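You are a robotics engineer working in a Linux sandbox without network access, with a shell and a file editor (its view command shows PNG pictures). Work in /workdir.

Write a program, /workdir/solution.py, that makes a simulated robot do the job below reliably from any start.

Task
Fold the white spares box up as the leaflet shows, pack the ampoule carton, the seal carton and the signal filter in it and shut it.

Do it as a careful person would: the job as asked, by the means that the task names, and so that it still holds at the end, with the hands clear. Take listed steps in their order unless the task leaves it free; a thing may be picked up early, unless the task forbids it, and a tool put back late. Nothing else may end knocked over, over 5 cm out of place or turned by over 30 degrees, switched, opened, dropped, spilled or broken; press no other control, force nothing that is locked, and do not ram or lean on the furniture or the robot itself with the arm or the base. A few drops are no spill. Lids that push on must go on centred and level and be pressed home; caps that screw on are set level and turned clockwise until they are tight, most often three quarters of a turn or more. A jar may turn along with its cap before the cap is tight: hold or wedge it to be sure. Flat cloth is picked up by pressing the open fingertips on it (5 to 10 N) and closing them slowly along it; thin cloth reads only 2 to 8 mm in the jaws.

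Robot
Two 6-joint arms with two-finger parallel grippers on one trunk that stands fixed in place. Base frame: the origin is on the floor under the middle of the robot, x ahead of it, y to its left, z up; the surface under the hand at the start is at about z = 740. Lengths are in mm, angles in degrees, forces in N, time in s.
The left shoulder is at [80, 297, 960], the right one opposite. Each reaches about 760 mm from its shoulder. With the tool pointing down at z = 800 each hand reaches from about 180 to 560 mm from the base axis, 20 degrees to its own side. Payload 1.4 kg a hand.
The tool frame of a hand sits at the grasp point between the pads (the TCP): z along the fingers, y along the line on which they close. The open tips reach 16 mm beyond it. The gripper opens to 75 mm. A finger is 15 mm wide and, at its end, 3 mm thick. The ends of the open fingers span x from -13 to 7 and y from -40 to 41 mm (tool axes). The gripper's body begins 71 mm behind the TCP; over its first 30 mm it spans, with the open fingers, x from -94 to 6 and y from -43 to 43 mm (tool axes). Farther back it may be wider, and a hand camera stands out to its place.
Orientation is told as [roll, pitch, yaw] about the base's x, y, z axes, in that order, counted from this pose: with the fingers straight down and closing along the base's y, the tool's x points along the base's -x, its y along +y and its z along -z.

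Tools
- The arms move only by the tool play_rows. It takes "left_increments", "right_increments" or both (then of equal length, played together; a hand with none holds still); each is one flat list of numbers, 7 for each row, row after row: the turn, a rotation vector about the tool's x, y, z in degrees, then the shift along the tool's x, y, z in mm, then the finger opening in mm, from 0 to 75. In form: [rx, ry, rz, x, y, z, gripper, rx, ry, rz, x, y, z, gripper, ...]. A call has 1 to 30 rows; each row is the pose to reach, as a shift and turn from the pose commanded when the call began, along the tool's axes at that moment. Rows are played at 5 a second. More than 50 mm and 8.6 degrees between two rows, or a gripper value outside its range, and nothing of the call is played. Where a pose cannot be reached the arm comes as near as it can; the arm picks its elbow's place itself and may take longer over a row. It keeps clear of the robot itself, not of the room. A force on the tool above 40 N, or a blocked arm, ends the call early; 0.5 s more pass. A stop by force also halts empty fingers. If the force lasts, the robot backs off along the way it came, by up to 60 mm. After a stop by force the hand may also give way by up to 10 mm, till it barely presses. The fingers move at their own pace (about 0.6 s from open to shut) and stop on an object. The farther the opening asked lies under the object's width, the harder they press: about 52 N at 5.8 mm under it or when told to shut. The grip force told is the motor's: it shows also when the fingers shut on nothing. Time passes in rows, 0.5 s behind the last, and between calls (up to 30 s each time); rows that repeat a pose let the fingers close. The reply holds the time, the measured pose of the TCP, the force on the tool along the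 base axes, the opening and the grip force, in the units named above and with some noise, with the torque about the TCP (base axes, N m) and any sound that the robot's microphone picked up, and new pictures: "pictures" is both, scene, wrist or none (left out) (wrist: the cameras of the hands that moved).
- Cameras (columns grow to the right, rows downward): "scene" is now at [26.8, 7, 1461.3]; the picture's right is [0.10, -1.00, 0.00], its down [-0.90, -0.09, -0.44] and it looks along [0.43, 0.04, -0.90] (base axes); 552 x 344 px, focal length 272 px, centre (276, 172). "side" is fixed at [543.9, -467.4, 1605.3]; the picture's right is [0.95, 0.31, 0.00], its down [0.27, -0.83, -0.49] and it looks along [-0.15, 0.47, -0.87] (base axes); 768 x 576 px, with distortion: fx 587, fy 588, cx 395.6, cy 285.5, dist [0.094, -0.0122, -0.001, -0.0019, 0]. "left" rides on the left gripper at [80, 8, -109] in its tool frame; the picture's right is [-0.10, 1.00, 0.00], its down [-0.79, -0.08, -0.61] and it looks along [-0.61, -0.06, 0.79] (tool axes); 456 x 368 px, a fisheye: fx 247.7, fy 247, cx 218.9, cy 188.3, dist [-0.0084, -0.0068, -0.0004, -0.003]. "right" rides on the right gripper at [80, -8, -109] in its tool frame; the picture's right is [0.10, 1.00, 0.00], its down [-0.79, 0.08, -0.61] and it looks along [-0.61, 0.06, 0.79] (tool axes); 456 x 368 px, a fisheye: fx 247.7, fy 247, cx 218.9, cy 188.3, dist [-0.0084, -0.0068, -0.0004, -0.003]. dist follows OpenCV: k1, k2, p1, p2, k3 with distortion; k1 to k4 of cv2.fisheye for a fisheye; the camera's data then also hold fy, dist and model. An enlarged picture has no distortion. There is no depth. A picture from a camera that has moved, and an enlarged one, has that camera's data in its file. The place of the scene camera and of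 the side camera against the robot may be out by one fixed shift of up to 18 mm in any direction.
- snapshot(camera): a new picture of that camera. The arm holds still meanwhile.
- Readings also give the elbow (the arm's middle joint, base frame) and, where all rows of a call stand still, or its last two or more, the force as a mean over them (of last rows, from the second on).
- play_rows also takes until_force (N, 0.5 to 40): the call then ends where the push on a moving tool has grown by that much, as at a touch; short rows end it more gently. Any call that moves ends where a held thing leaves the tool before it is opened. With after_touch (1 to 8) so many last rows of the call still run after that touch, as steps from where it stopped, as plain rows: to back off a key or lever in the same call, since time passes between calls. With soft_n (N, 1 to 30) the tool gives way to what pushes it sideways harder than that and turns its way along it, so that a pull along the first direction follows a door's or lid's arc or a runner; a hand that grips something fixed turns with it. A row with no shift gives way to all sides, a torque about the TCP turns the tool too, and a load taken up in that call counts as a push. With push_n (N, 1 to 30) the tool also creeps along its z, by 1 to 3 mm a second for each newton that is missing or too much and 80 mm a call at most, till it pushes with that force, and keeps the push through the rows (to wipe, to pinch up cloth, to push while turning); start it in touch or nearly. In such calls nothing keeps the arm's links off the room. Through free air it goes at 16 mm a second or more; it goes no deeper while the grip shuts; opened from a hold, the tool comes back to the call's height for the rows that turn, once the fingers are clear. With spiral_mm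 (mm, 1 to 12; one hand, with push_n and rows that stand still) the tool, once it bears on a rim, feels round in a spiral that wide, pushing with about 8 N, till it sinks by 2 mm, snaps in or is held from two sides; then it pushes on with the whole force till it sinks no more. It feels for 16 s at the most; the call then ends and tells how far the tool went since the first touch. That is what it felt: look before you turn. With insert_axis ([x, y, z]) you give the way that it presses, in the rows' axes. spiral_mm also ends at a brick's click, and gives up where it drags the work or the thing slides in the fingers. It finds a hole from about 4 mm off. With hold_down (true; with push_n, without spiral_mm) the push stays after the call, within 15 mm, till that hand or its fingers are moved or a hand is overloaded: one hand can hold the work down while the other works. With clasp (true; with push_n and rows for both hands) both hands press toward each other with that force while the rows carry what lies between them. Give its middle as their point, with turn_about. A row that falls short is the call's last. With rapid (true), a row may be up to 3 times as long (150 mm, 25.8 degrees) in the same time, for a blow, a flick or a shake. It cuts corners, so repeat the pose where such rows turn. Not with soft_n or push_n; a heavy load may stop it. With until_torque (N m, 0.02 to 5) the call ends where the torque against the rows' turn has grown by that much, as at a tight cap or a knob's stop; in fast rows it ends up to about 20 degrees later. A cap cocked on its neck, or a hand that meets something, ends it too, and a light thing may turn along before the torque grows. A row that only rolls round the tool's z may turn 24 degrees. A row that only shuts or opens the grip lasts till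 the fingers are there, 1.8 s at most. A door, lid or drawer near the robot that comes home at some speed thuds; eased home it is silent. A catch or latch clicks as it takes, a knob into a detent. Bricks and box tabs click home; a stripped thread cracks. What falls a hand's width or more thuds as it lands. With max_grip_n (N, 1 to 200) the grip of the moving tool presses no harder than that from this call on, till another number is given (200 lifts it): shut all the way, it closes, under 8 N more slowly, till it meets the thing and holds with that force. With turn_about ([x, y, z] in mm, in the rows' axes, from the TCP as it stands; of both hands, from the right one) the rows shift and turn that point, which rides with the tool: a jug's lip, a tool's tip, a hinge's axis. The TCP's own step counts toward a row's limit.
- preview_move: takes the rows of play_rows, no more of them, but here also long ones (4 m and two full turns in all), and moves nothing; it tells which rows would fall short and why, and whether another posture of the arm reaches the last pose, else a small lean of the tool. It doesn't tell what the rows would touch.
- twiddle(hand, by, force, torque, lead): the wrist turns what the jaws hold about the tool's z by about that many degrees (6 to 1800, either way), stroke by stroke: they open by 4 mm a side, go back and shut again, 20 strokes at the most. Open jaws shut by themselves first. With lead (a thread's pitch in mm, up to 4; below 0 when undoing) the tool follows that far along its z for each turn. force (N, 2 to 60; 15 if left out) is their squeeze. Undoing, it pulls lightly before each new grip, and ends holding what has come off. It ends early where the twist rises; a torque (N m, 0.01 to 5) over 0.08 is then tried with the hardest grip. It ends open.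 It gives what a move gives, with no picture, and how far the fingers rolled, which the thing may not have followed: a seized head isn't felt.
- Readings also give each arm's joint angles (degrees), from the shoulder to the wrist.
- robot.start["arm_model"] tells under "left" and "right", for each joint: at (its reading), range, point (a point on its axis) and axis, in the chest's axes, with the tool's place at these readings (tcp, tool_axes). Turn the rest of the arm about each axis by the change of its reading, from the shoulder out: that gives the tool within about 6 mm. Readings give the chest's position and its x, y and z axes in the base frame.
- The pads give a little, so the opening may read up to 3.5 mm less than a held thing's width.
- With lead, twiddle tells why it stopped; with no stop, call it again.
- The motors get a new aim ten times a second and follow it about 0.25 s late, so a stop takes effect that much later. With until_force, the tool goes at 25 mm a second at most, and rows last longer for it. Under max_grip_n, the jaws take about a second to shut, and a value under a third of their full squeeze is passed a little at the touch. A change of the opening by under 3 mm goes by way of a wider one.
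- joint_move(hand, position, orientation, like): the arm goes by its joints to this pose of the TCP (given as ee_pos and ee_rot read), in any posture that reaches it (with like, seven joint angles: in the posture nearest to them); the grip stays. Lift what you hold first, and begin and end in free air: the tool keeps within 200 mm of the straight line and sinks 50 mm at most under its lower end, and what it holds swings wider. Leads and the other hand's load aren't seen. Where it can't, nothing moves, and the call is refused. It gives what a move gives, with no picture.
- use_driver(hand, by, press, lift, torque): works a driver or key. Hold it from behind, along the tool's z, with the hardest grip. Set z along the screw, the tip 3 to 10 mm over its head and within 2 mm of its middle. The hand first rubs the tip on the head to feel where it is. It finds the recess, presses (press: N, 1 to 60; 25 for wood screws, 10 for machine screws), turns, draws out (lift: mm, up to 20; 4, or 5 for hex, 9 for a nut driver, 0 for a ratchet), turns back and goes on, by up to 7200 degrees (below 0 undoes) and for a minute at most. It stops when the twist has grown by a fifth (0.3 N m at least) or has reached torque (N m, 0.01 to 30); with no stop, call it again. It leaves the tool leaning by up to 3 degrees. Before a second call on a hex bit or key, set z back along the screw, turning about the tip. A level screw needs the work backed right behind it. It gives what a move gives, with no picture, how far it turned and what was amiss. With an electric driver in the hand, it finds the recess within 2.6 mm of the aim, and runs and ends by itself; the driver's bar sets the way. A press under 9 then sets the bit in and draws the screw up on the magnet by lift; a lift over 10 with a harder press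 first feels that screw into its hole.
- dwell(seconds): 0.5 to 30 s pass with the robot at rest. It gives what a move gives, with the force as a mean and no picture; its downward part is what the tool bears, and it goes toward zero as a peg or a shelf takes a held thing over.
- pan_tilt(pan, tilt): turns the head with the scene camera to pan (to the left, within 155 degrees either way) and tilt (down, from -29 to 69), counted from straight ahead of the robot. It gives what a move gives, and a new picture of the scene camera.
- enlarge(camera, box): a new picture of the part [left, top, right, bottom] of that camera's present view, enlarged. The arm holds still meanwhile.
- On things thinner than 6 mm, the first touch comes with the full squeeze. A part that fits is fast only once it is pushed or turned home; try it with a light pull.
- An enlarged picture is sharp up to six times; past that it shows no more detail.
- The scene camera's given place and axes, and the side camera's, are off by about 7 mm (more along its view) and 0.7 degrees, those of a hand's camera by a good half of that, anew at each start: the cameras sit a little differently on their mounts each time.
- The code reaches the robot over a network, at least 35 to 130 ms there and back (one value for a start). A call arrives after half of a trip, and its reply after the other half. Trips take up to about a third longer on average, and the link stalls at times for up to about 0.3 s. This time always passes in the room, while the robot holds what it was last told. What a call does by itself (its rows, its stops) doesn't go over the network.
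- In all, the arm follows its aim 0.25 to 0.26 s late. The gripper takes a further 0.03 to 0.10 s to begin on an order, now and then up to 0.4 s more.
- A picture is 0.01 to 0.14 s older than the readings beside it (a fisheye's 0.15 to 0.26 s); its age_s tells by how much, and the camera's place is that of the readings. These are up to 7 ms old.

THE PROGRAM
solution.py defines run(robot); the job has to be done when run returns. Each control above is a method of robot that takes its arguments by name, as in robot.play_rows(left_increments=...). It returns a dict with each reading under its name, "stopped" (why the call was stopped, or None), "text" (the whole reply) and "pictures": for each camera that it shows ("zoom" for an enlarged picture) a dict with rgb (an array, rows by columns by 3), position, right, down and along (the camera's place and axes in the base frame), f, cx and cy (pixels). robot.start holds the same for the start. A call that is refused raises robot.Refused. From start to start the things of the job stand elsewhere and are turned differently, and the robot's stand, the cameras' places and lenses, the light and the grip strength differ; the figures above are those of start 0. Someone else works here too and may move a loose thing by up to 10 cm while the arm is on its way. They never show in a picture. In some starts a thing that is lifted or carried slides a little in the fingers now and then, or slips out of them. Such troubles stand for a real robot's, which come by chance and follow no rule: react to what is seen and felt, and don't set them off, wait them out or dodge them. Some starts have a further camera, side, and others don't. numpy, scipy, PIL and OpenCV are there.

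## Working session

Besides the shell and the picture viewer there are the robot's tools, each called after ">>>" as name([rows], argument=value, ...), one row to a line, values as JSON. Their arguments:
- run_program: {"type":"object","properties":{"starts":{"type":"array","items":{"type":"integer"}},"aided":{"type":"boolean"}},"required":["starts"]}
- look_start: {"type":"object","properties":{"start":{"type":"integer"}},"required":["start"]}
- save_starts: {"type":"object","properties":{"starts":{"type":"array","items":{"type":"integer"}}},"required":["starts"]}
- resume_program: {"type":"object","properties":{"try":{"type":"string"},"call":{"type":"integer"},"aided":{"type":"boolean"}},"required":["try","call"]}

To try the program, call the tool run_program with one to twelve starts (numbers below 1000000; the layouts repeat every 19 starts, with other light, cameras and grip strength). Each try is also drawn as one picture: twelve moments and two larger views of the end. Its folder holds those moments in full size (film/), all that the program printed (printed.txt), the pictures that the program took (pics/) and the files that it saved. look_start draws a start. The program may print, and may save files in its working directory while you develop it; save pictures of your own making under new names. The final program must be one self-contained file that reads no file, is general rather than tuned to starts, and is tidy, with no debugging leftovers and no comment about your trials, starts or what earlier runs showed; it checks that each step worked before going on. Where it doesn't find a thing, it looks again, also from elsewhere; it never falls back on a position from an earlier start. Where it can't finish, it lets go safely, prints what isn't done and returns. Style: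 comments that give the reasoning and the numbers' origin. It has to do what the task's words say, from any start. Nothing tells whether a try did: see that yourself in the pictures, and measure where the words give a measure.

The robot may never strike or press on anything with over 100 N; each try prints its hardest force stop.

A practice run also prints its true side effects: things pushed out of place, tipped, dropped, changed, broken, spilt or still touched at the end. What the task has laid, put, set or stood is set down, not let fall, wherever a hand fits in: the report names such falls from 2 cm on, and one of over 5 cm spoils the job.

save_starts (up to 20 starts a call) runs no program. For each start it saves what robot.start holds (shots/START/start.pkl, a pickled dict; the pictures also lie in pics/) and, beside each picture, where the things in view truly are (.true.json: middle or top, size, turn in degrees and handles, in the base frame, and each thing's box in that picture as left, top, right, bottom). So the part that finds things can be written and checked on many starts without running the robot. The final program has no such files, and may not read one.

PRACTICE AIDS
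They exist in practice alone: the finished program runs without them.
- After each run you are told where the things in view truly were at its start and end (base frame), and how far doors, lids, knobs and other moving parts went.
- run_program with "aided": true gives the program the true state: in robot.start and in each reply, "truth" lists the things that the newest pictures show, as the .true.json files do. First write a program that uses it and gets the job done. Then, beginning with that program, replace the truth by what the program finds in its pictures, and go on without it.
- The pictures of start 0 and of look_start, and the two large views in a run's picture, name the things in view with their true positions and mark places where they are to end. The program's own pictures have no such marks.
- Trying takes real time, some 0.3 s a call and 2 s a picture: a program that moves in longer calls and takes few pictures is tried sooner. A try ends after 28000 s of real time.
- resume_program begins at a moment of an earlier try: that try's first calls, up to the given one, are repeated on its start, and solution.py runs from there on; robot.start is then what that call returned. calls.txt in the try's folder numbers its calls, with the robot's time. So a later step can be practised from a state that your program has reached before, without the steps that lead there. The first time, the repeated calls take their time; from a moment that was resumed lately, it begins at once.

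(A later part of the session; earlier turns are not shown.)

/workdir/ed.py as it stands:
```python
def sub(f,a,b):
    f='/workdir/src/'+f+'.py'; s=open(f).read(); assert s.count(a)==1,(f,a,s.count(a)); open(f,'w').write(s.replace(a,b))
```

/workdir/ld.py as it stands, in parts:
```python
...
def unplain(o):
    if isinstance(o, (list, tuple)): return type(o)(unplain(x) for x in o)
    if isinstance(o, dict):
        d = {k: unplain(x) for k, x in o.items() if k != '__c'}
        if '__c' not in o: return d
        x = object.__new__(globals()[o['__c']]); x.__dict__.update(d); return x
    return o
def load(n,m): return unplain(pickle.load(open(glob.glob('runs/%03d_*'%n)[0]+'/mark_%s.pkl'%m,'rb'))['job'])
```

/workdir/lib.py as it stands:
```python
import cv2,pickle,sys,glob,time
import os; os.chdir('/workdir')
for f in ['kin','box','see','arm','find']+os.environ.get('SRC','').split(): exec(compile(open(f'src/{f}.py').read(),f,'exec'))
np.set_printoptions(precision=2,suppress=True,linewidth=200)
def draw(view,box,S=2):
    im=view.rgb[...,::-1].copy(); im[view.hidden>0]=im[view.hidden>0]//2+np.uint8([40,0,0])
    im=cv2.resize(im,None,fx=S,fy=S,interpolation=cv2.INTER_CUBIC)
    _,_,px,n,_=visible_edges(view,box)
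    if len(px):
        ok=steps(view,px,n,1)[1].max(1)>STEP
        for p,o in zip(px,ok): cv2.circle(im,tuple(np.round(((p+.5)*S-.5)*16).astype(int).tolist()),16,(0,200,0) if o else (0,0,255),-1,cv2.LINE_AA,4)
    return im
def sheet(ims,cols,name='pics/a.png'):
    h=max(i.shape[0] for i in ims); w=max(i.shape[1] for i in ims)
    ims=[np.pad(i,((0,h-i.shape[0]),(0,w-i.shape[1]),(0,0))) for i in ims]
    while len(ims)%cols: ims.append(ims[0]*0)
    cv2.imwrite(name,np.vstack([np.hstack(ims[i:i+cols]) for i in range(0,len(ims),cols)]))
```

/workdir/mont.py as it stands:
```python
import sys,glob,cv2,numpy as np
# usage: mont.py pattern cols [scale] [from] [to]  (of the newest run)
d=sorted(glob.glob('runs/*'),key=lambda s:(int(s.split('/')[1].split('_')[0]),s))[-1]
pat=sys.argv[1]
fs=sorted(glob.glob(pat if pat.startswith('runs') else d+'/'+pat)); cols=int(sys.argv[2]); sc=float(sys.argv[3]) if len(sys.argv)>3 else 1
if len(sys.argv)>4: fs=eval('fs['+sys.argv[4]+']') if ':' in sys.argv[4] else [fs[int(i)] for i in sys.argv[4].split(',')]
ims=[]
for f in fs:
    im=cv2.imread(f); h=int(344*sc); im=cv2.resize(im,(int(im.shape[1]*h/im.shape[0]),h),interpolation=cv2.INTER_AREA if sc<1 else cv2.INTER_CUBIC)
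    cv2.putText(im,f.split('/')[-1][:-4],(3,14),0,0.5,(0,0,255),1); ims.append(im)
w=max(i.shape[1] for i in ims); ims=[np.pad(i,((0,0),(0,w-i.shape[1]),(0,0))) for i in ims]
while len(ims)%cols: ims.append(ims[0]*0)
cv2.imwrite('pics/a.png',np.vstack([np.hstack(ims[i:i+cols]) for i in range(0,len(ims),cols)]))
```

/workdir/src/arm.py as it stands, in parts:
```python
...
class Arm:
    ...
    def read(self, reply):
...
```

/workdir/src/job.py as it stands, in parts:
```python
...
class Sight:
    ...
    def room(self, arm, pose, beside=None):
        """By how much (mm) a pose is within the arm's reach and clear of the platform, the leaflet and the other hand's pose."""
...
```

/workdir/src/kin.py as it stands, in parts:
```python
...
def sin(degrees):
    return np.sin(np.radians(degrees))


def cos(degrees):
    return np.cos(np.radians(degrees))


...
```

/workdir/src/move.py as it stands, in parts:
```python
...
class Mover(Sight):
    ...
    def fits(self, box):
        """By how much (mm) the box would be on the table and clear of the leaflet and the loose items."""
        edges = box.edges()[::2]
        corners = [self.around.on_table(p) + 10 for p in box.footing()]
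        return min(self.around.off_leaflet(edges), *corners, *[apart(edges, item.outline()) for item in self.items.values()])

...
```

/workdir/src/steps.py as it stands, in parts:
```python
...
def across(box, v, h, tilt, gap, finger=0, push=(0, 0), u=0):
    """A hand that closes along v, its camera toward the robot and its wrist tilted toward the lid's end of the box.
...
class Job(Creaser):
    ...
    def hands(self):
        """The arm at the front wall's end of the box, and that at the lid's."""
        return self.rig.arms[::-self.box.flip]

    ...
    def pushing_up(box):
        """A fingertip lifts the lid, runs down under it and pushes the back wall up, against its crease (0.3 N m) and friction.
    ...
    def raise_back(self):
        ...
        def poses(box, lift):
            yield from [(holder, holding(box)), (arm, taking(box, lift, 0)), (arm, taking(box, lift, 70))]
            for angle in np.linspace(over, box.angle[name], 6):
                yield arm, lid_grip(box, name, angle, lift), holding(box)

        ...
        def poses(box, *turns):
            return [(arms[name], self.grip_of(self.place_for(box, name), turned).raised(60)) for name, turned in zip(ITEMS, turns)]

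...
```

```bash
cd /workdir && cat src/arm.py
```

```text
# ---------------------------------------------------------------- the arms
JOINTS = [0, 1, 3, 4, 5, 6]                         # the third of the seven readings is no joint
STIFFNESS = np.array([80.0, 80, 80, 12, 10, 10])    # N m/rad, from pressing on the table: command against reading
FLEX = np.array([0.03, 0.03, 0.05, 0.45, 0.5, 0.45])  # degrees per N m that a joint bends without its motor reading it
TIP = np.array([0.0, 0.0, 16.0])                    # the fingers' end, in the tool frame
# What is unknown of an arm, and by how much: joint zeros, further flex under its own weight, shift and turn of its
# foot, shift and turn of its camera.
UNKNOWN = np.array([1, 1.5, 1, 4, 4, 4] + [0.01, 0.05, 0.1, 0.3, 0.4, 0.01] + [25, 25, 10, 0.5, 1.2, 1] + [4] * 3 + [0.5] * 3)
WORK = np.array([370.0, 0.0, TABLE])                # the foot's turn is counted about the middle of the work


@dataclass
class Pose:
    """Where a hand truly is to be, and the force that it is to exert there at the tool point `at`."""
    p: np.ndarray
    R: np.ndarray
    gap: float
    push: np.ndarray = field(default_factory=lambda: np.zeros(3))
    at: np.ndarray = field(default_factory=lambda: TIP)

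    def but(self, **changes):
        return replace(self, **changes)

    def raised(self, height):
        return replace(self, p=self.p + height * UP, push=np.zeros(3))

    def rolled(self, angle):
        return replace(self, R=rv(angle * self.R[:, 2]) @ self.R)

    def toward(self, other, t):
        """Part of the way to another pose. The fingers go at once: they take small steps badly."""
        return Pose(self.p + t * (other.p - self.p), rv(t * to_rv(other.R @ self.R.T)) @ self.R, other.gap,
                    self.push + t * (other.push - self.push), self.at + t * (other.at - self.at))


def touching(point, R, gap, at=TIP, push=(0, 0, 0)):
    """The pose that has the tool point `at` on this point."""
    at = np.array(at, float)
    return Pose(point - R @ at, R, gap, np.array(push, float), at)


def finger_points(gap, side):
    """Corners of one finger in the tool frame: 3 mm thick at its end, widening toward the gripper's body."""
    return np.array([(x, side * (gap / 2 + y), z) for x, y, z in [
        (6, 0, 16), (6, 3.5, 16), (-7, 0, 16), (-7, 3.5, 16), (6, 0, -70), (6, 24, -70), (-94, 0, -60), (-94, 22, -70)]])


def block(xs, ys, zs):
    return np.array([(x, y, z) for x in xs for y in ys for z in zs], float)


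BODY = block((6, -94), (-63, 63), (-71, -160))      # as wide as the robot's own guard takes it to be
JAWS = block((6, -70), (-57, 57), (-20, -71))       # likewise
LENS = block((65, 95), (-23, 23), (-94, -124))
HAND = np.r_[BODY, JAWS, LENS]
PLATFORM = block((-200, 165), (-400, 400), (840,))      # the top of the robot's platform
# The robot's guard keeps this hull, of the body and the fingers as if open, up to 26 mm from this edge (x, z), as preview_move tells.
GUARDED = np.vstack([BODY, *np.linspace(block((6, -7), (-44, 44), (16,)), block((6, -96), (-62, 62), (-67,)), 6)])
GUARDED_EDGE = np.array([150, 837])


class Arm:
    """One arm: its kinematics, its errors as the hand camera shows them, its readings and its aim."""

    def __init__(self, name, start):
        model, chest = start['arm_model'][name], np.array(start['chest position'])
        self.name, self.side = name, 1 if name == 'left' else -1
        self.q0, self.limits = np.array(model['at'])[JOINTS], np.array(model['range'])[JOINTS]
        self.points = np.array(model['point'])[JOINTS] + chest
        self.axes = np.array([unit(model['axis'][j]) for j in JOINTS])
        self.p0, self.R0 = model['tcp'] + chest, Rot.from_matrix(np.array(model['tool_axes']).T).as_matrix()
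        self.skew = [np.cross(np.eye(3), axis) for axis in self.axes]
        # The arm lies in an upright plane; there its links are complex numbers (outward + i upward), the hand pointing down.
        centre = self.points[5] + self.axes[5] * ((self.points[4] - self.points[5]) @ self.axes[5])
        plane = np.cross(self.axes[1], UP) + 1j * UP
        self.wrist, self.shoulder = (centre - self.p0) @ self.R0, (self.points[1] - self.points[0]) @ plane
        self.links = np.diff(np.r_[self.points[1:4], [centre]] @ plane) * [1, 1, -1j / np.exp(1j * np.angle(self.R0[:, 2] @ plane))]
        self.sense = np.sign([self.axes[0] @ UP, 1, 1, 1, self.axes[4] @ plane.real, self.axes[5] @ self.R0[:, 2]])
        self.zero = np.zeros(6)
        self.zero = self.q0 - self.solve(self.p0, self.R0)[0]
        self.error = np.zeros(len(UNKNOWN))
        self.read(start)
        self.sent = self.told                       # the commanded pose, in the robot's own reckoning
        self.goal, self.trim, self.in_step = Pose(self.p, self.R, 75), np.zeros(3), False
        view = View(start['pictures'][name])
        self.mount = (view.p - self.told[0]) @ self.told[1], self.told[1].T @ view.R

    def chain(self, q):
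        """The tool's place and axes, and each joint's point and axis, at these joint angles."""
        R, t, points, axes = np.eye(3), np.zeros(3), [], []
        for K, axis, point, d in zip(self.skew, self.axes, self.points, np.radians(q - self.q0)):
            points.append(R @ point + t)
            axes.append(R @ axis)
            Q = np.eye(3) + np.sin(d) * K + (1 - np.cos(d)) * K @ K
            t, R = t + R @ (point - Q @ point), R @ Q
        return R @ self.p0 + t, R @ self.R0, np.array(points), np.array(axes)

    def solve(self, p, R):
        """Joint angles for a pose, and by how much (mm) the wrist is within the reach of upper arm and forearm."""
        upper, fore, last = self.links
        wrist = p + R @ self.wrist - self.points[0]
        bearing = np.arctan2(wrist[1], wrist[0])
        out, across = np.array([np.cos(bearing), np.sin(bearing), 0]), np.array([-np.sin(bearing), np.cos(bearing), 0])
        pitch = np.arctan2(-R[:, 2] @ out, -R[2, 2])
        span = wrist @ out + 1j * wrist[2] - self.shoulder - last * np.exp(-1j * pitch)
        inner = np.arccos(np.clip((abs(span) ** 2 - abs(upper) ** 2 - abs(fore) ** 2) / (2 * abs(upper * fore)), -1, 1))
        elbow = inner + np.angle(fore / upper)
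        shoulder = np.angle((upper + fore * np.exp(-1j * elbow)) / span)
        hinge = np.sin(pitch) * UP - np.cos(pitch) * out
        q = [bearing, shoulder, elbow, pitch - shoulder - elbow, np.arcsin(R[:, 2] @ across), np.arctan2(-hinge @ R[:, 1], hinge @ R[:, 0])]
        return self.sense * np.degrees(q) + self.zero, abs(upper) + abs(fore) - abs(span)

    def torques(self, q, force, at):
        """What a force on the tool point `at` does to the joints, and what the arm's own weight does (N m)."""
        p, R, points, axes = self.chain(q)
        masses = [(1, (points[1] + points[2]) / 2, 15), (2, (points[2] + points[3]) / 2, 12), (3, points[4], 6),
                  (5, p + R @ [-30, 0, -100], 9)]   # last joint that bears it, place, weight in N: rough guesses do
        weight = sum(-cross(axes, place - points)[:, 2] * newtons * (np.arange(6) <= last) for last, place, newtons in masses)
        return cross(axes, p + R @ at - points) @ force / 1000, weight / 1000

    def truly(self, q, load, weight, error):
        """The tool's true pose at these readings."""
        p, R, _, _ = self.chain(q + error[:6] + error[6:12] * weight + FLEX * (weight + load))
        turn = rv(error[15:18])
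        return WORK + turn @ (p - WORK) + error[12:15], turn @ R

    def camera(self, p, R, error):
        return p + R @ (self.mount[0] + error[18:21]), R @ rv(error[21:24]) @ self.mount[1]

    def joints(self, pose):
        """The joint command that brings about a pose and its push, and the reach that is left."""
        turn = rv(self.error[15:18])
        p = WORK + turn.T @ (pose.p - WORK - self.error[12:15])
        q, spare = self.solve(p, turn.T @ pose.R)
        load, weight = self.torques(q, -pose.push, pose.at)
        return q - self.error[:6] - self.error[6:12] * weight - FLEX * (weight + load) - np.degrees(load / STIFFNESS), spare

    def overroll(self, pose, spare):
        """By how many degrees a pose lies beyond the wrist's roll, if that is to keep so many to spare."""
        roll = self.joints(pose)[0][5]
        return self.sense[5] * (roll - np.clip(roll, self.limits[5, 0] + spare, self.limits[5, 1] - spare))

    def forearm(self, pose):
        """Points on the arm's axis, from the elbow to the gripper, with the hand in this pose."""
        points = self.chain(self.joints(pose)[0])[2]
        return np.linspace(points[2:5], points[3:6], 8).reshape(-1, 3)

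    def command(self, pose):
        """The pose to ask for, in the robot's own reckoning."""
        q = np.clip(self.joints(pose.but(p=pose.p + self.trim))[0], *(self.limits + [2, -2]).T)
        return Pose(*self.chain(q)[:2], pose.gap)

    def eased(self, pose):
        """High up or far out the hand cannot point straight down. This leans it outward, as far as it must."""
        axis = unit(np.cross(pose.p - self.points[0], UP))
        for lean in range(0, 40, 4):
            leaning = pose.but(R=rv(lean * axis) @ pose.R)
            q, spare = self.joints(leaning)
            if q[3] < self.limits[3, 1] - 6 and spare > 5:
                return leaning
        return pose

    def ways(self, start, end, count):
        """So many poses on the line from one to another. The hand turns as its joints would, so that the wrist never has to pass its stop."""
        (q0, _), (q1, _) = self.joints(start), self.joints(end)
        return [start.toward(end, t).but(R=self.truly(q0 + t * (q1 - q0), 0, 0, self.error)[1]) for t in np.arange(1, count + 1) / (count + 1)]

    def read(self, reply):
        key = self.name + '_'
        self.told = np.array(reply[key + 'ee_pos']), Rot.from_euler('xyz', reply[key + 'ee_rot'], degrees=True).as_matrix() @ DOWN
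        self.q = self.solve(*self.told)[0]
        self.force, self.gap, self.grip = np.array(reply[key + 'contact_force']), reply[key + 'finger_gap'], reply[key + 'grasp_force']
        self.load, self.weight = self.torques(self.q, self.force, np.zeros(3))
        self.load += self.chain(self.q)[3] @ reply[key + 'ft_torque']
        self.p, self.R = self.truly(self.q, self.load, self.weight, self.error)

    def point(self, at):
        return self.p + np.asarray(at, float) @ self.R.T

    def calibrate(self, sightings):
        """Fit the arm's errors to where its camera truly was: (joints, weight, place, axes, information) each."""
        # The model is good to about half a millimetre and 0.15 degrees, however good a picture is.
        floor = np.diag([0.5] * 3 + [0.15] * 3) ** 2
        scales = [np.linalg.cholesky(np.linalg.inv(np.linalg.inv(s[4] + 1e-3 * np.eye(6)) / 4 + floor)).T for s in sightings]

        def misses(error):
            out = [error / UNKNOWN]
            for (q, weight, p, R, _), scale in zip(sightings, scales):
                p1, R1 = self.camera(*self.truly(q, 0, weight, error), error)
                out.append(scale @ np.r_[p - p1, to_rv(R @ R1.T)])
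            return np.concatenate(out)

        self.error = least_squares(misses, self.error, loss='soft_l1', f_scale=2, x_scale=UNKNOWN, ftol=1e-3).x
        self.p, self.R = self.truly(self.q, self.load, self.weight, self.error)
        self.goal = Pose(self.p, self.R, self.goal.gap)

    def park(self):
        """Beside the table's near corner, out of the scene camera's view of it."""
        return Pose(np.array([250.0, 520 * self.side, 930]), DOWN, self.goal.gap)


class Rig:
    """The robot, moved by true poses."""

    def __init__(self, robot):
        self.robot, self.clicks = robot, 0
        self.arms = [Arm(name, robot.start) for name in ('left', 'right')]

    def call(self, control, **arguments):
        try:
            reply = getattr(self.robot, control)(**arguments)
        except self.robot.Refused as refusal:
            raise Trouble('%s was refused: %s' % (control, refusal))
        self.clicks += sum(line.count('click') for line in reply['text'].splitlines() if line.startswith('heard'))
        if 'clock' in reply:
            for arm in self.arms:
                arm.read(reply)
        return reply

    def other(self, arm):
        return self.arms[arm is self.arms[0]]

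    def play(self, paths, laden=False, **options):
        """Play a row for each pose, of one arm or of both together. Tells whether the rows ran to their end."""
        count = max(map(len, paths.values()))
        ahead = {arm: [arm.command(pose) for pose in path + path[-1:] * (count - len(path))] for arm, path in paths.items()}
        for arm, path in paths.items():
            arm.goal = path[-1]
        slips = 0
        while all(ahead.values()):
            ahead = self.in_rows(ahead)
            arguments, played = {}, 30
            for arm, rows in ahead.items():
                p, R = arm.sent
                arguments[arm.name + '_increments'] = [float(x) for row in rows[:30] for x in (*to_rv(R.T @ row.R), *(row.p - p) @ R, row.gap)]
                arm.sent = rows[:30][-1].p, rows[:30][-1].R
            reply = self.call('play_rows', **arguments, **options)
            if reply['stopped'] or 'out of reach' in reply['text']:
                short = max(np.linalg.norm(arm.sent[0] - arm.told[0]) for arm in ahead)
                upset = self.arms if reply['stopped'] else list(ahead)      # a stop also takes the other hand's push away
                for arm in upset:
                    arm.sent, arm.in_step = arm.told, False
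                # Card that only brushes both pads counts as held, and its going stops the call. The rest is then played on.
                slip = re.search(r'row (\d+).*left the tool', reply['text'])
                if slip and slips < 4 and not laden:
                    played, slips, count = int(slip[1]) - 1, slips + 1, max(map(len, ahead.values()))
                    ahead = {arm: ahead.get(arm) or [arm.command(arm.goal)] * count for arm in self.arms}
                elif reply['stopped'] or short > 12:
                    for arm in upset:
                        arm.goal = Pose(arm.p, arm.R, arm.goal.gap)
                    return False
            ahead = {arm: rows[played:] for arm, rows in ahead.items()}
        return True

    @staticmethod
    def in_rows(commands):
        """The same commands with more between them where need be: a row may be 50 mm and 8.6 degrees long."""
        rows = {arm: [] for arm in commands}
        for step in zip(*commands.values()):
            starts = [rows[arm][-1] if rows[arm] else Pose(*arm.sent, 0) for arm in commands]
            parts = 1 + int(max(max(np.linalg.norm(b.p - a.p) / 49, np.linalg.norm(to_rv(b.R @ a.R.T)) / 8.5) for a, b in zip(starts, step)))
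            for arm, a, b in zip(commands, starts, step):
                rows[arm] += [a.toward(b, (k + 1) / parts) for k in range(parts)]
        return rows

    @staticmethod
    def line(start, *poses, speed=120, spin=40):
        """Rows, five a second, that go through these poses at this speed (mm/s) and spin (degrees/s)."""
        rows = []
        for a, b in zip((start,) + poses, poses):
            count = int(max(np.linalg.norm(b.p - a.p) / speed, np.linalg.norm(to_rv(b.R @ a.R.T)) / spin) * 5 - 1e-6) + 1
            rows += [a.toward(b, (k + 1) / count) for k in range(count)]
        return rows

    def go(self, arm, *poses, speed=120, spin=40, **options):
        return self.play({arm: self.line(arm.goal, *poses, speed=speed, spin=spin)}, **options)

    def must(self, arm, *poses, **options):
        if not self.go(arm, *poses, **options):
            raise Trouble('the %s hand was stopped on its way' % arm.name)

    def together(self, goals, speed, spin=15):
        """Both hands, each to its pose, so that they arrive at the same time."""
        count = max(len(self.line(arm.goal, pose, speed=speed, spin=spin)) for arm, pose in goals.items())
        if not self.play({arm: [arm.goal.toward(pose, (k + 1) / count) for k in range(count)] for arm, pose in goals.items()}):
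            raise Trouble('the hands were stopped on their way')

    def insist(self, goals):
        """The same, and then lower the aims till the hands are as low as they should be, with up to 14 N more."""
        for _ in range(5):
            self.together(goals, 30)
            high = {arm: (arm.point(pose.at) - pose.p - pose.R @ pose.at)[2] for arm, pose in goals.items()}
            if max(high.values()) < 2.5:
                break
            for arm in goals:
                arm.trim[2] = max(arm.trim[2] - np.clip(high[arm], -4, 10), -30)

    def settle(self, arm):
        """Friction leaves the hand a millimetre or three short; aim that much farther from now on."""
        arm.trim = arm.trim + np.clip(arm.goal.p - arm.p, -4, 4)

    def travel(self, arm, pose, height, again=True):
        """Up to a clear height, across, and down to a pose in free air."""
        arm.trim = np.zeros(3)
        start, end = [arm.eased(end.raised(max(0, height - end.p[2]))) for end in (arm.goal, pose)]
        rows = self.line(arm.goal, start, speed=200)
        if not arm.in_step:     # after a stop the commanded pose is unknown, and only a joint move sets it anew
            self.play({arm: rows})
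            log('  resync', arm.name, arm.sent[0] - arm.told[0])  # DEV
            arm.sent, rows = arm.told, []
            with suppress(Trouble):
                self.call('joint_move', hand=arm.name, position=arm.told[0].tolist(), like=np.insert(arm.q, 2, 0).tolist(),
                          orientation=Rot.from_matrix(arm.told[1] @ DOWN).as_euler('xyz', degrees=True).tolist())
                arm.in_step = True
        rows += self.line(start, *map(arm.eased, arm.ways(start, end, 3)), end, speed=230, spin=42) + self.line(end, pose, speed=200)
        if not self.play({arm: rows}):
            if not again or np.linalg.norm(arm.p - pose.p) > 30:
                raise Trouble('the %s hand was stopped on its way' % arm.name)
            self.travel(arm, pose, 0, again=False)      # it is all but there

    def cover(self, view, arm, margin):
        """Mark what an arm hides in a view."""
        for side in (-1, 1):
            view.hide(arm.point(finger_points(arm.gap, side)), margin)
        view.hide(arm.point(block((6, -30, -94), (-46, 46), (-71, -100))), margin)
        if np.linalg.norm(view.p - arm.point(arm.mount[0])) > 30:
            view.hide(arm.point(np.r_[LENS, block((0, -75), (-30, 30), (-100, -200))]), margin)
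            points = arm.chain(arm.q)[2]
            for a, b in zip(points[1:4], points[2:5]):
                view.hide(np.r_[a + block(*[(-50, 50)] * 3), b + block(*[(-50, 50)] * 3)], margin)

    def hand_view(self, arm, doubt, margin=5):
        """A picture of a hand's camera, placed by the calibrated arm."""
        view = View(self.call('snapshot', camera=arm.name)['pictures'][arm.name], doubt)
        view.p, view.R = arm.camera(arm.p, arm.R, arm.error)
        return self.covered(view, margin)

    def covered(self, view, margin):
        if view.fisheye is None:
            view.hide(PLATFORM, 4)
        for arm in self.arms:
            self.cover(view, arm, margin)
        return view

    def rest(self):
        self.call('dwell', seconds=0.5)     # a fisheye's picture is up to a quarter of a second old
```

```bash
cd /workdir && ls runs/071_start57 runs/071_start57/film runs/074_start59/film | head -80; ls runs | tail -30 | tr '\n' ' '; grep -n "raise_back" -A22 runs/071_start57/log.txt | cut -c1-200 | head -50
```

```text
runs/071_start57:
calls.txt
film
film.png
fit001.jpg
fit002.jpg
fit003.jpg
fit004.jpg
fit005.jpg
fit006.jpg
fit007.jpg
fit008.jpg
fit009.jpg
fit010.jpg
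fit011.jpg
fit012.jpg
fit013.jpg
fit014.jpg
fit015.jpg
fit016.jpg
fit017.jpg
fit018.jpg
fit019.jpg
fit020.jpg
fit021.jpg
fit022.jpg
fit023.jpg
fit024.jpg
fit025.jpg
fit026.jpg
fit027.jpg
fit028.jpg
fit029.jpg
fit030.jpg
fit031.jpg
fit032.jpg
fit033.jpg
fit034.jpg
fit035.jpg
fit036.jpg
fit037.jpg
fit038.jpg
fit039.jpg
fit040.jpg
fit041.jpg
fit042.jpg
fit043.jpg
fit044.jpg
fit045.jpg
fit046.jpg
fit047.jpg
fit048.jpg
fit049.jpg
fit050.jpg
fit051.jpg
fit052.jpg
fit053.jpg
fit054.jpg
fit055.jpg
fit056.jpg
fit057.jpg
fit058.jpg
log.txt
mark_fold_lid.pkl
mark_prepare.pkl
mark_raise_back.pkl
mark_raise_sides.pkl
mark_roll_front.pkl
mark_turn_ears_in.pkl
pics
printed.txt
solution.py
views.pkl

runs/071_start57/film:
00_0s.png
01_43s.png
02_82s.png
03_133s.png
04_212s.png
068_start93 069_start73 070_start73 071_start57 071_start58 071_start59 071_start60 071_start63 071_start66 071_start67 071_start68 071_start70 071_start71 071_start72 071_start74 072_start58 072_start59 073_start67 074_start57 074_start59 074_start60 074_start61 074_start62 074_start63 074_start64 074_start65 074_start67 074_start68 074_start73 074_start75 172:MARK raise_back 484 803.5
173-arrange () fine False fits 66 target [405.  85.] 172.5 score 10
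174-move_box left ['side+', 20, -1] room 30
175-  look38 164/184 247/271 148/150 [386.5  37.1  -0.2] y178.7 fw=91 top=82 iw=98 s-=90 fe-=91 be-=91 s+=88 fe+=91 be+=92   TRUE s+=89 fe-=90 fe+=90 be-=90 be+=91 fw=90 top=80 iw=100 | 374 44 741 y17
176-  look39 184/210 208/226 180/185 [405.2  82.6  -0.3] y172.5 fw=91 top=82 iw=98 s-=90 fe-=91 be-=91 s+=89 fe+=91 be+=92   TRUE s+=90 fe-=90 fe+=90 be-=90 be+=91 fw=90 top=80 iw=100 | 392 89 741 y17
177-arrange () fine True fits 69 target [405.  85.] 172.5 score 10
178-  look40 146/212 74/108 486/535 [404.9  83.4   0.1] y172.5 fw=91 top=83 iw=99 s-=89 fe-=91 be-=91 s+=88 fe+=91 be+=91   TRUE s-=89 s+=90 fe+=90 be-=90 be+=91 top=80 | 392 89 741 y173 t0
179-lifted l t840 [ 90.  -19.4  76.1] F [ 4.3 -1.2  0.6] g 2.0 52.5 s+=90 fe-=90 fe+=90 be+=91 fw=90 top=80 iw=100 bw=2 | 398 87 771 y172 t15
180-under r t842 [ 40.3 297.8  12.1] F [-0.6  1.5 -0.4] g 0.1 35.0 s+=90 fe-=90 fe+=90 be+=91 fw=90 top=80 iw=100 bw=2 | 398 87 771 y172 t15
181-off r t844 [ 40.5 297.9  12. ] F [-0.4  1.4 -1.1] g 0.1 35.6 s+=90 fe+=90 be+=91 fw=90 top=80 iw=100 bw=3 lid=3 w-=1 | 395 91 744 y173 t2
182-held r t849 [ 40.7 297.8  12.1] F [-0.2  0.4 -1.3] g 0.1 35.1 s-=89 s+=90 fe-=90 fe+=90 be-=90 be+=91 fw=90 top=80 iw=100 bw=4 | 396 93 741 y173 t0
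183-  look41 100/190 142/161 366/397 [409.4  86.4  -0.5] y172.8 fw=90 top=82 iw=98 bw=5 lid=3 s-=89 fe-=91 be-=90 s+=90 fe+=91 be+=91   TRUE s-=89 s+=90 fe-=90 fe+=90 be-=90 be+=91 fw=90 top=80 iw=100
184-up r t866 [-0.  79.6 46. ] F [ 2.9 10.1  3. ] g 0.1 35.3 s-=89 s+=90 fe-=90 fe+=90 be-=92 be+=92 fw=90 top=80 iw=100 bw=91 | 396 94 741 y173 t0
185-  look42 168/221 45/160 375/434 [411.1  87.6  -0.2] y173.1 fw=92 top=82 iw=98 bw=40 lid=3 s-=89 fe-=91 be-=91 s+=90 fe+=91 be+=91   TRUE s-=89 s+=90 fe+=90 be-=92 be+=92 fw=90 top=80 iw=100 bw=43 
186-MARK fold_lid 532 883.2
187-arrange [0] fine False fits 67 target [385.  70.] 158.0 score 13
188-move_box left ['side-', -20, 1] room 30
189-  look43 93/106 168/319 411/480 [410.9  88.2  -0.5] y173.1 fw=92 top=82 iw=98 bw=40 lid=3 s-=88 fe-=91 be-=91 s+=90 fe+=91 be+=91   TRUE s-=89 fe-=90 fe+=90 be-=92 be+=92 fw=90 top=80 iw=100 bw=43
190-  look44 104/113 149/282 404/471 [386.7  69.8  -0.4] y158.8 fw=92 top=82 iw=98 bw=40 lid=3 s-=89 fe-=91 be-=91 s+=90 fe+=91 be+=91   TRUE s-=89 fe-=90 fe+=90 be-=92 fw=90 top=80 iw=100 bw=42 w-=1 
191-fold_in wing- lift 0 room 30
192-  look45 69/121 67/95 398/418 [387.2  72.8   0.1] y158.3 fw=92 top=82 iw=98 bw=39 lid=3 s-=90 fe-=91 be-=92 s+=89 fe+=91 be+=91   TRUE s-=88 s+=90 fe-=90 fe+=90 be-=92 fw=90 top=80 iw=100 bw=42 w-
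193-grip wing- r t929 [-128.6  204.4  110.4] F [ 1.6 -0.7  1.1] g 1.9 52.0 s-=88 fe-=90 fe+=90 be-=92 fw=90 top=80 iw=100 bw=41 lid=1 fl=1 | 372 78 742 y158 t0
194-over 158 r t935 [-66.  198.6 116.1] F [-1.3  2.6  6.3] g 1.8 51.5 s-=88 fe-=90 fe+=90 be-=92 fw=90 top=80 iw=100 bw=34 lid=8 w-=156 fl=-8 | 373 78 741 y158 t0
```

```bash
cd /workdir && ls runs/074_start57/film runs/074_start59/film; ls runs/074_start57/pics | tail -30 | tr '\n' ' '; python3 -c "
from PIL import Image
im=Image.open('runs/074_start57/film.png'); print(im.size)"
```

```text
runs/074_start57/film:
00_0s.png
01_43s.png
02_83s.png
03_134s.png
04_214s.png
05_334s.png
06_500s.png
07_617s.png
08_765s.png
09_1005s.png
10_1238s.png
11_1394s.png

runs/074_start59/film:
00_0s.png
01_44s.png
02_79s.png
03_138s.png
04_169s.png
05_291s.png
06_412s.png
07_598s.png
08_707s.png
09_872s.png
10_1023s.png
11_1154s.png
735_left.json 735_left.png 736_right.json 736_right.png 737_zoom.json 737_zoom.png 748_left.json 748_left.png 749_right.json 749_right.png 750_zoom.json 750_zoom.png 767_left.json 767_left.png 768_right.json 768_right.png 769_zoom.json 769_zoom.png 780_left.json 780_left.png 781_right.json 781_right.png 782_zoom.json 782_zoom.png 783_zoom.json 783_zoom.png 791_zoom.json 791_zoom.png 792_scene.json 792_scene.png (1280, 1000)
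```

```bash
cd /workdir && cat src/move.py | sed -n 1,400p | grep -n "def room" -A48 | head -120; grep -n "def arrange" -A50 src/*.py | cut -d- -f3- | head -80
```

```text
41:    def roomiest(self, poses, options, least=-np.inf, enough=30):
42-        """Of the options, the first whose poses have enough room, or else the one with most, and that room."""
43-        choice = None
44-        for option in options:
45-            room = enough
46-            for stance in poses(*option):
47-                room = min(room, self.room(*stance))
48-                if room <= least:
49-                    break
50-            else:
51-                least, choice = room, option
52-                if room >= enough:
53-                    break
54-        return choice, least
55-
56-    # -- the box
57-    def fits(self, box):
58-        """By how much (mm) the box would be on the table and clear of the leaflet and the loose items."""
59-        edges = box.edges()[::2]
60-        corners = [self.around.on_table(p) + 10 for p in box.footing()]
61-        return min(self.around.off_leaflet(edges), *corners, *[apart(edges, item.outline()) for item in self.items.values()])
62-
63-    def arrange(self, poses, options=((),), at_home=False, turned=0):
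64-        """Bring the box to where the hands have room for poses(box, *option), and return that option."""
65-        slides = 0
66-        for _ in range(5):
67-            option, room = self.roomiest(partial(poses, self.box), options)
68-            fine = room > self.wary and self.fits(self.box) > -5
69-            # Only a box with a side to hold it by can be turned, and only if a hand has room at that side.
70-            turnable, flip = any(self.box.angle[side] > 70 for side in SIDES) and slides < 2, self.box.flip
71-            origin = Box(HOME[0], flip * HOME[1], 90 - (90 - turned) * flip, self.box.angle) if turnable else self.box
72-            if fine and (not at_home or self.box.distance(origin) < 45):
73-                return option
74-            moves = grid((90, 10), (90, 15), (15 * turnable, 7.5))
75-            costs = 0.08 * np.linalg.norm(moves * [1, 1, 4], axis=1)        # in mm of room; a degree is worth 4 mm
76-            score, target, enough = -np.inf, None, 15 + self.wary
77-            for cost, move in sorted(zip(costs, map(tuple, moves))):
78-                if score + cost >= enough:
79-                    break
80-                box = origin.moved(*move)
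81-                room = min(enough, self.fits(box) + self.wary)
82-                if room > score + cost:
83-                    room = min(room, self.roomiest(partial(poses, box), options, score + cost, enough)[1])
84-                    if room > score + cost + 1e-6:
85-                        score, target = room - cost, box
86-            log('arrange', option and [getattr(o, 'name', o) for o in option], 'fine', fine, 'fits %.0f' % self.fits(self.box), 'target', target.o[:2], target.yaw, 'score %.0f' % score)  # DEV
87-            if self.box.distance(target) < (30 if fine else 8):
88-                return option
89-            slides += not self.move_box(target)
src/move.py:63:    def arrange(self, poses, options=((),), at_home=False, turned=0):
        """Bring the box to where the hands have room for poses(box, *option), and return that option."""
        slides = 0
        for _ in range(5):
            option, room = self.roomiest(partial(poses, self.box), options)
            fine = room > self.wary and self.fits(self.box) > -5
            # Only a box with a side to hold it by can be turned, and only if a hand has room at that side.
            turnable, flip = any(self.box.angle[side] > 70 for side in SIDES) and slides < 2, self.box.flip
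            origin = Box(HOME[0], flip * HOME[1], 90 - (90 - turned) * flip, self.box.angle) if turnable else self.box
            if fine and (not at_home or self.box.distance(origin) < 45):
                return option
            moves = grid((90, 10), (90, 15), (15 * turnable, 7.5))
            costs = 0.08 * np.linalg.norm(moves * [1, 1, 4], axis=1)        # in mm of room; a degree is worth 4 mm
            score, target, enough = -np.inf, None, 15 + self.wary
            for cost, move in sorted(zip(costs, map(tuple, moves))):
                if score + cost >= enough:
                    break
                box = origin.moved(*move)
                room = min(enough, self.fits(box) + self.wary)
                if room > score + cost:
                    room = min(room, self.roomiest(partial(poses, box), options, score + cost, enough)[1])
                    if room > score + cost + 1e-6:
                        score, target = room - cost, box
            log('arrange', option and [getattr(o, 'name', o) for o in option], 'fine', fine, 'fits %.0f' % self.fits(self.box), 'target', target.o[:2], target.yaw, 'score %.0f' % score)  # DEV
            if self.box.distance(target) < (30 if fine else 8):
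                return option
            slides += not self.move_box(target)
        option, room = self.roomiest(partial(poses, self.box), options)
        if room < -10:
            raise Trouble('the box could not be brought within reach')
        return option

    def move_box(self, target):
        """Draw the box to another place: by a side if one stands, else by pressing on the base. Tells whether by a side."""
        def by_side(box, side, v, turned):
            return Pose(box(101.5 * np.sign(PANELS[side][1][0]), v, 38), tool_axes(-UP, turned * box.R[:, 1]), 45)

        def by_base(box, u):
            return touching(box(u, 40, CARD), DOWN, 75, push=-12 * UP)

        rig, ends = self.rig, (self.box, target)
        sides = [side for side in SIDES if self.box.angle[side] > 70]
        way, room = self.roomiest(lambda arm, *how: [(arm, by_side(box, *how).raised(up)) for box in ends for up in (0, 50)],
                                  list(product(rig.arms, sides, (-20,) if self.box.angle['back'] > 20 else (20, -20), (-1, 1))))
        if room < -3:
            way, room = self.roomiest(lambda arm, u: [(arm, by_base(box, u)) for box in ends], list(product(rig.arms, (0, -40, 40))))
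        arm, *how = way
        log('move_box', arm.name, how, 'room %.0f' % room)  # DEV
        self.watch(rig.other(arm), max(ends, key=lambda box: -arm.side * box.o[1])(0, 20, 0))
        if len(how) == 1:
            self.slide(arm, *[by_base(box, *how).but(p=by_base(self.box, *how).p + box.o - self.box.o) for box in ends])
```

```bash
cd /workdir && sed -n 1,40p src/move.py; cat t_w3.py; cat ld.py; python3 mont.py 'runs/074_start57/pics/7[3-6]*_zoom.png' 3 1
```

```text
# ---------------------------------------------------------------- moving the box and the items about
HOME = (365.0, -70.0)       # of the base, with the lid to the left: here both hands reach both ends of the blank
SIDES = ['side-', 'side+']


class Mover(Sight):
    def attempt(self, action, done, loose={}, tries=4):
        """Repeat an action till it has worked. After trouble the hands stand clear and the box is found anew."""
        reason = 'it did not come out right'
        for failures in range(tries):
            if done():
                return
            self.wary = min(8 * failures, 16)
            try:
                action()
            except Trouble as trouble:
                reason = str(trouble)
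                log('TROUBLE', reason, T())  # DEV
                self.stand_clear()
                self.search(loose)
        if not done():
            raise Trouble(reason)

    def press(self, arm, pose):
        """Set the fingertips down and then take up the pose's push."""
        self.fly(arm, pose.raised(15))
        self.rig.must(arm, *[pose.but(push=part * pose.push) for part in (0, 0, 0.3, 0.65, 1)], speed=60)

    def release(self, arm):
        self.rig.must(arm, arm.goal.raised(3), arm.goal.raised(90))

    def slide(self, arm, start, end):
        """Press on a thing and draw it along: the pads grip it better (0.55) than the table does (0.35)."""
        self.press(arm, start)
        drag = 0.35 * abs(start.push[2]) * unit(end.p - start.p)
        self.rig.must(arm, start.but(push=start.push + drag), end.but(push=end.push + drag), end, speed=60)
        self.release(arm)

exec(open('/workdir/ld.py').read())
def log(*a): pass
class Stop(Exception): pass
for back in (38,):
  for st in (57,58,59,60,66,68,70,71,72,74):
    job=unplain(pickle.load(open('runs/071_start%d/mark_fold_lid.pkl'%st,'rb'))['job']); job.wary=0
    job.box=job.box.copy(back=back); f=job.box.flip
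    def mv(t): job.box=t; out.append('*'); return True
    job.move_box=mv; out=[]
    arr=job.arrange
    def arrange(poses,options,**k):
        t=time.time(); o=arr(poses,options,**k); out.append('(%d %d y%d) lift %d room %d fits %d %.1fs |'%(*job.box.o[:2],job.box.yaw,o[0],min(job.room(*p) for p in poses(job.box,*o)),job.fits(job.box),time.time()-t)); raise Stop
    job.arrange=arrange
    for name,rest,turned in [(n,92,15) for n in ['wing+','wing-'][::f]]+[('flap',58,0)]:
        try: job.fold_in(name,rest,turned)
        except Stop: job.box.angle[name]=rest
    print(back,st,' '.join(out))
import os; os.environ['SRC']='job move fold steps'
exec(open('/workdir/lib.py').read())
def unplain(o):
    if isinstance(o, (list, tuple)): return type(o)(unplain(x) for x in o)
    if isinstance(o, dict):
        d = {k: unplain(x) for k, x in o.items() if k != '__c'}
        if '__c' not in o: return d
        x = object.__new__(globals()[o['__c']]); x.__dict__.update(d); return x
    return o
def load(n,m): return unplain(pickle.load(open(glob.glob('runs/%03d_*'%n)[0]+'/mark_%s.pkl'%m,'rb'))['job'])
```

View /workdir/pics/a.png

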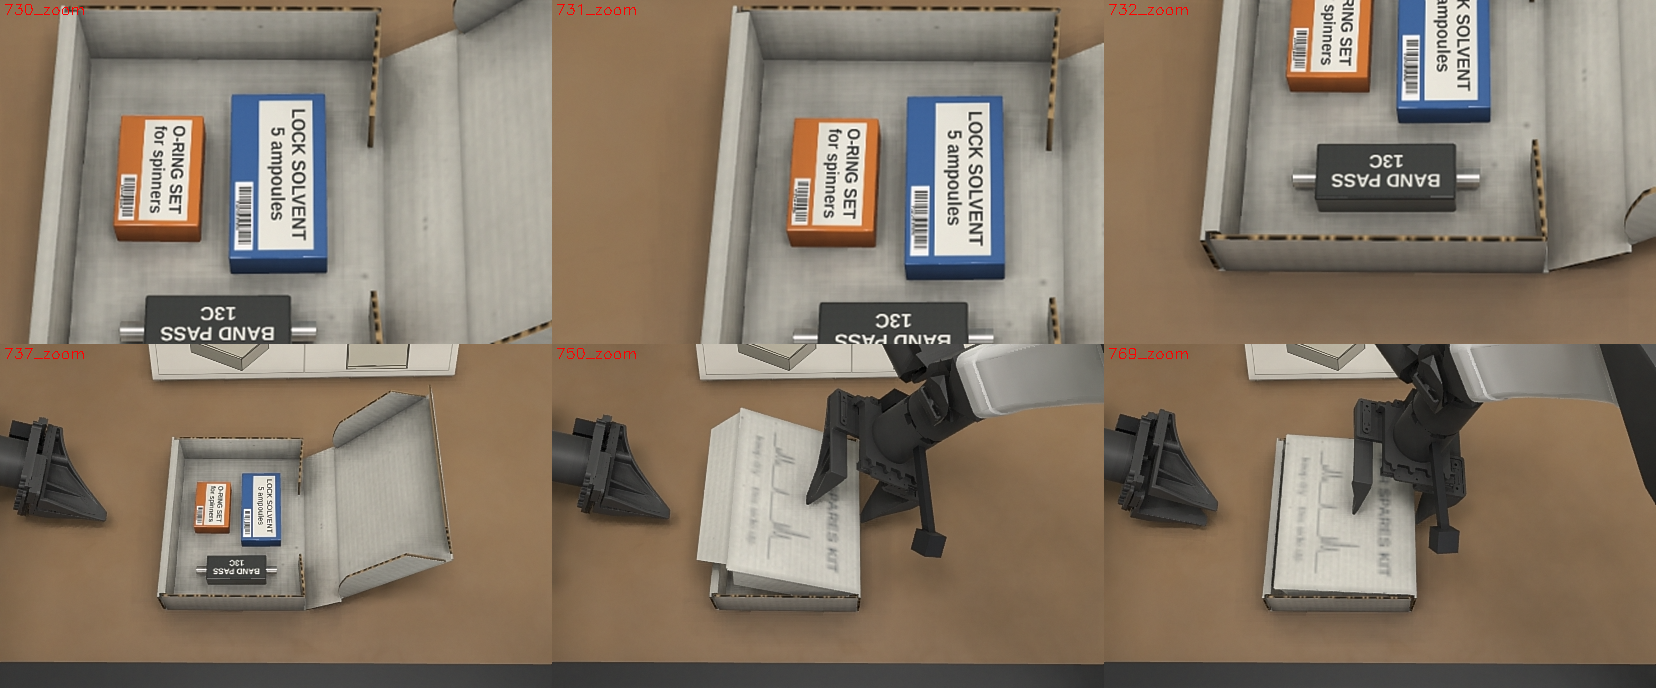

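```bash
cd /workdir && mkdir -p old/src_074 && cp src/* old/src_074/ && python3 - <<'E'
from ed import sub
sub('steps', '''        At first the flap's edge rides on the finger's slope. Driven in under it, the finger would wedge and buckle the lid.
        Below 60 degrees that edge would also catch on the gripper's body, which stands 43 mm out at 87 mm from the tip.
        """
        path = [across(box, 82 + reach * cos(angle), reach * sin(angle), 58, 0, push=np.array([-sin(angle), cos(angle)]) * 4 * angle / reach, u=u)
                for angle, reach, u in ((10, 221, -30), (23, 220, -20), (33, 211, -15), (43, 198, -10), (55, 195, 0), (68, 190, 0), (68, 130, 0), (62, 80, 0))]
''', '''        Lifted by its end, the lid's own crease bears four fifths of that moment, and a push along the lid would buckle it.
        So the fingertip creeps outward as it lifts, and takes a third of the load off before it runs down. It has to stay
        above 60 degrees for that, or the flap would catch on the gripper's body, 43 mm out at 87 mm from the tip.
        """
        way = [(angle, 219 + angle / 15) for angle in range(10, 75, 8)] + [(64, 223), (63, 180), (63, 130), (62, 80)]
        path = [across(box, 82 + reach * cos(angle), reach * sin(angle), 58, 0, u=min(0.7 * angle - 37, 0),
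                       push=np.array([-sin(angle), cos(angle)]) * 4 * angle / reach) for angle, reach in way]
''')
sub('steps', "self.pushing_up(box)[5::5]", "self.pushing_up(box)[8::7]")
E
cat > t_rb.py <<'E'
exec(open('/workdir/ld.py').read())
def log(*a): pass
class Stop(Exception): pass
for st in (57,59,60,61,62,63,64,65,67,68,73,75):
    job=unplain(pickle.load(open('runs/074_start%d/mark_raise_back.pkl'%st,'rb'))['job']); job.wary=0
    def mv(t): job.box=t; out.append('*'); return True
    job.move_box=mv; out=[]; job.fold_ears=lambda *a: None
    arr=job.arrange
    def arrange(poses,options=((),),**k):
        t=time.time(); o=arr(poses,options,**k); arm=job.hands[1]
        out.append('(%d %d y%d) room %d fits %d %.1fs | path'%(*job.box.o[:2],job.box.yaw,min(job.room(*p) for p in poses(job.box,*o)),job.fits(job.box),time.time()-t)+' '.join('%d'%job.room(arm,p) for p in job.pushing_up(job.box))); raise Stop
    job.arrange=arrange
    try: job.raise_back()
    except Stop: pass
    print(st,' '.join(out))
E
python3 t_rb.py
```

```text
57 * (415 85 y172) room 19 fits 60 0.8s | path41 48 55 67 79 80 83 88 95 87 90 93 96 99 51 101
59 * (355 -100 y7) room 15 fits 14 0.2s | path31 38 47 61 84 86 90 95 102 94 94 86 83 65 47 64
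60 * (365 -85 y7) room 6 fits 9 1.0s | path24 30 40 51 76 91 95 101 109 100 88 79 76 58 48 59
61 * (405 -70 y7) room 15 fits 64 0.5s | path32 39 47 57 82 93 96 100 107 99 96 85 89 94 49 96
62 * (375 -85 y7) room 19 fits 52 0.1s | path35 42 49 60 79 81 85 90 97 89 92 89 94 99 49 101
63 * (385 -85 y7) room 17 fits 59 0.3s | path33 40 51 62 87 94 98 103 110 102 100 86 90 95 48 96
64 * (395 -85 y7) room 15 fits 27 0.4s | path45 51 59 71 75 76 78 83 89 81 84 88 91 79 51 77
65 * (395 -100 y0) room 15 fits 50 0.2s | path91 90 88 87 87 88 90 93 98 92 94 97 99 99 50 101
67 * (395 -85 y7) room 21 fits 74 0.4s | path41 48 56 68 82 91 94 98 105 97 96 96 100 105 49 107
68 * (395 -100 y7) room 19 fits 63 0.5s | path40 47 54 65 83 85 88 93 100 92 95 93 97 102 49 104
73 * (375 -85 y7) room 16 fits 26 0.1s | path34 41 50 61 86 93 96 101 107 100 100 88 92 77 49 76
75 * (395 -70 y7) room 18 fits 63 0.4s | path34 40 51 63 87 89 92 97 104 96 99 86 90 95 49 97
```

```bash
cd /workdir && ./fin /tmp/before.py && awk 'length>140 && !/# DEV$/ {print FILENAME":"FNR": "$0}' src/{kin,box,see,arm,find,job,move,fold,steps}.py; wc -l /tmp/before.py
```

```text
2181 lines
src/see.py:205:     maps = np.array([np.max([(1 - s * s / 2) * shifted(edge, np.round(s * reach * n)) for s in offsets], 0) for edge, n in zip(edges, WAYS)])
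src/see.py:218:     return np.stack(np.meshgrid(*[step * np.arange(-round(limit / step), round(limit / step) + 1) for limit, step in spans]), -1).reshape(-1, len(spans))
src/arm.py:166:         """So many poses on the line from one to another. The hand turns as its joints would, so that the wrist never has to pass its stop."""
src/arm.py:168:         return [start.toward(end, t).but(R=self.truly(q0 + t * (q1 - q0), 0, 0, self.error)[1]) for t in np.arange(1, count + 1) / (count + 1)]
src/arm.py:237:                 arguments[arm.name + '_increments'] = [float(x) for row in rows[:30] for x in (*to_rv(R.T @ row.R), *(row.p - p) @ R, row.gap)]
src/arm.py:263:             parts = 1 + int(max(max(np.linalg.norm(b.p - a.p) / 49, np.linalg.norm(to_rv(b.R @ a.R.T)) / 8.5) for a, b in zip(starts, step)))
src/find.py:88:         card, wood = [rectangle(0, 40, -210, 210)], [rectangle(-24, -3, -210, 210), rectangle(-24, 40, 222, 260), rectangle(-24, 40, -260, -222)]
src/find.py:171:         fits.append((np.hypot(misses[best].std(), misses[best].mean() / 2) + lost, Item(name, np.r_[middle + lost * smear / 2, z], yaws[best, 0], height)))
src/find.py:184:         contours = [c[:, 0] for c in cv2.findContours(mask, cv2.RETR_LIST, cv2.CHAIN_APPROX_NONE)[0] if len(c) > 40 and view.shows(c[:, 0]).mean() > 0.5]
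src/find.py:192:         return (moved(item) < 120 and item.p[0] > PLATFORM[-1, 0] + 25 and around.on_table(item.p) > -60 and around.off_leaflet(item.p[None]) > 0
src/job.py:169:         self.match([rig.hand_view(arm, (0.3, 0.1)), rig.hand_view(rig.other(arm), (3, 0.5)), self.scene_view(self.box(0, 50, 30), 620)], loose)
src/job.py:219:                 or any(by_hand(arm, places) for places in (corner, [(230, 430), (350, 360), (230, 230), (350, 180), (230, 40)]) for arm in self.rig.arms)):
src/move.py:175:             return (min(*clear, self.around.off_leaflet(there.outline()), 15) + min(reach, self.around.on_table(p) - 50, self.room(arm, drawing(arm, tilt, p)), 30)
src/move.py:180:         goal = max((item.p + rv(turn * UP) @ home * (far + 120) for turn, far in grid((25, 12.5) if raked(tilt) else (180, 12), (90, 15))), key=merit)
src/move.py:181:         self.slide(arm, drawing(arm, tilt, item.p), drawing(arm, tilt, goal + 20 * raked(tilt) * unit(goal - item.p)))      # it trails the tips
src/move.py:275:             """Those next to the robot first, so that room is left. The last are on the blank, where one hand can pass an item to the other."""
src/move.py:277:             spots = [Item(name, np.array([x, arm.side * y, z]), yaw) for x in range(270, 531, 20) for y in range(365, 566, 20) for yaw in (90, 0)]
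src/move.py:280:             return spots and spots + free(arm, [Item(name, np.array([x, 0, z + CARD]), yaw) for x in (350, 380, 320, 410) for yaw in (0, 90)])
src/fold.py:84:         gaps = np.array([squeeze_gap(length, place, lean, lean + np.degrees(np.arcsin((depth + place * sin(lean)) / length))) for lean in leans])
src/fold.py:86:         gaps = np.minimum.accumulate(np.minimum(arm.gap + gaps - gaps[0] - firmness * np.interp(leans, [0, 12, 30], [2.8, 2.2, 1]), arm.goal.gap))
src/fold.py:111:         opening = [astride.pose(place, CARD, lean, min(75, arm.gap + more), press) for more, press in ((8, 16), (20, 14), (35, 12), (75, 8))]
src/steps.py:73:         rig.must(arm, *[pose(angle, 50, 0) for angle in np.arange(150, 85, -8)], *[pose(86, height, 30) for height in (50, 50, 110)], spin=42)
src/steps.py:91:                                                                  for name in loose for angle, height in ((0, 95), (90, 50), (158, 50))], at_home=True)
src/steps.py:142:             arc, over[:3] = [(-125, 60, -50, 60, (0, 0))], [(-100, 68, -50, 60, (0, 0)), (-46, 68, -50, 60, (6, 0)), (-44, 58, -38, 52, (4, -4))]
src/steps.py:162:                     rig.must(arm, *[pinch(tilt, 10, arm.gap + 4) for tilt in (0, 5)], *[pinch(tilt, 10, 0) for tilt in (5, 5, 5, -2, -2)], spin=15)
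src/steps.py:185:             self.arrange(lambda box: [(helper, self.side_grip(box, tip, 40)) for tip in (0, 16)] + [(helper, holding(box)), (arm, wedge(box, -205, 10))]
src/steps.py:354:         kept = [self.place_for(self.box, item.name).outline(8) for item in self.items.values() if item.name != name and not self.packed(item)]
src/steps.py:356:         places = [place for place in places if self.packed(place, 20) and (abs(self.box.local(place.outline(18))[:, :2] - [0, 2]) < [96, 75]).all()
src/steps.py:431:             arc = [tucking(box, v - 30 * cos(t), h - 28 * sin(t), span, (push * sin(t), -push * cos(t))) for t, push in ((30, 0), (50, 2.5), (70, 6))]
src/steps.py:438:                 tilt = min(11 + np.degrees(np.arcsin((h + 26 - 49.5) / 153)), 36)       # the lid is open by the clamp's tilt less 11 degrees
src/steps.py:493:     steps = [('finding things', job.prepare), ('the sides', job.raise_sides), ('the ears', job.turn_ears_in), ('the front wall', job.roll_front),
2181 /tmp/before.py
```

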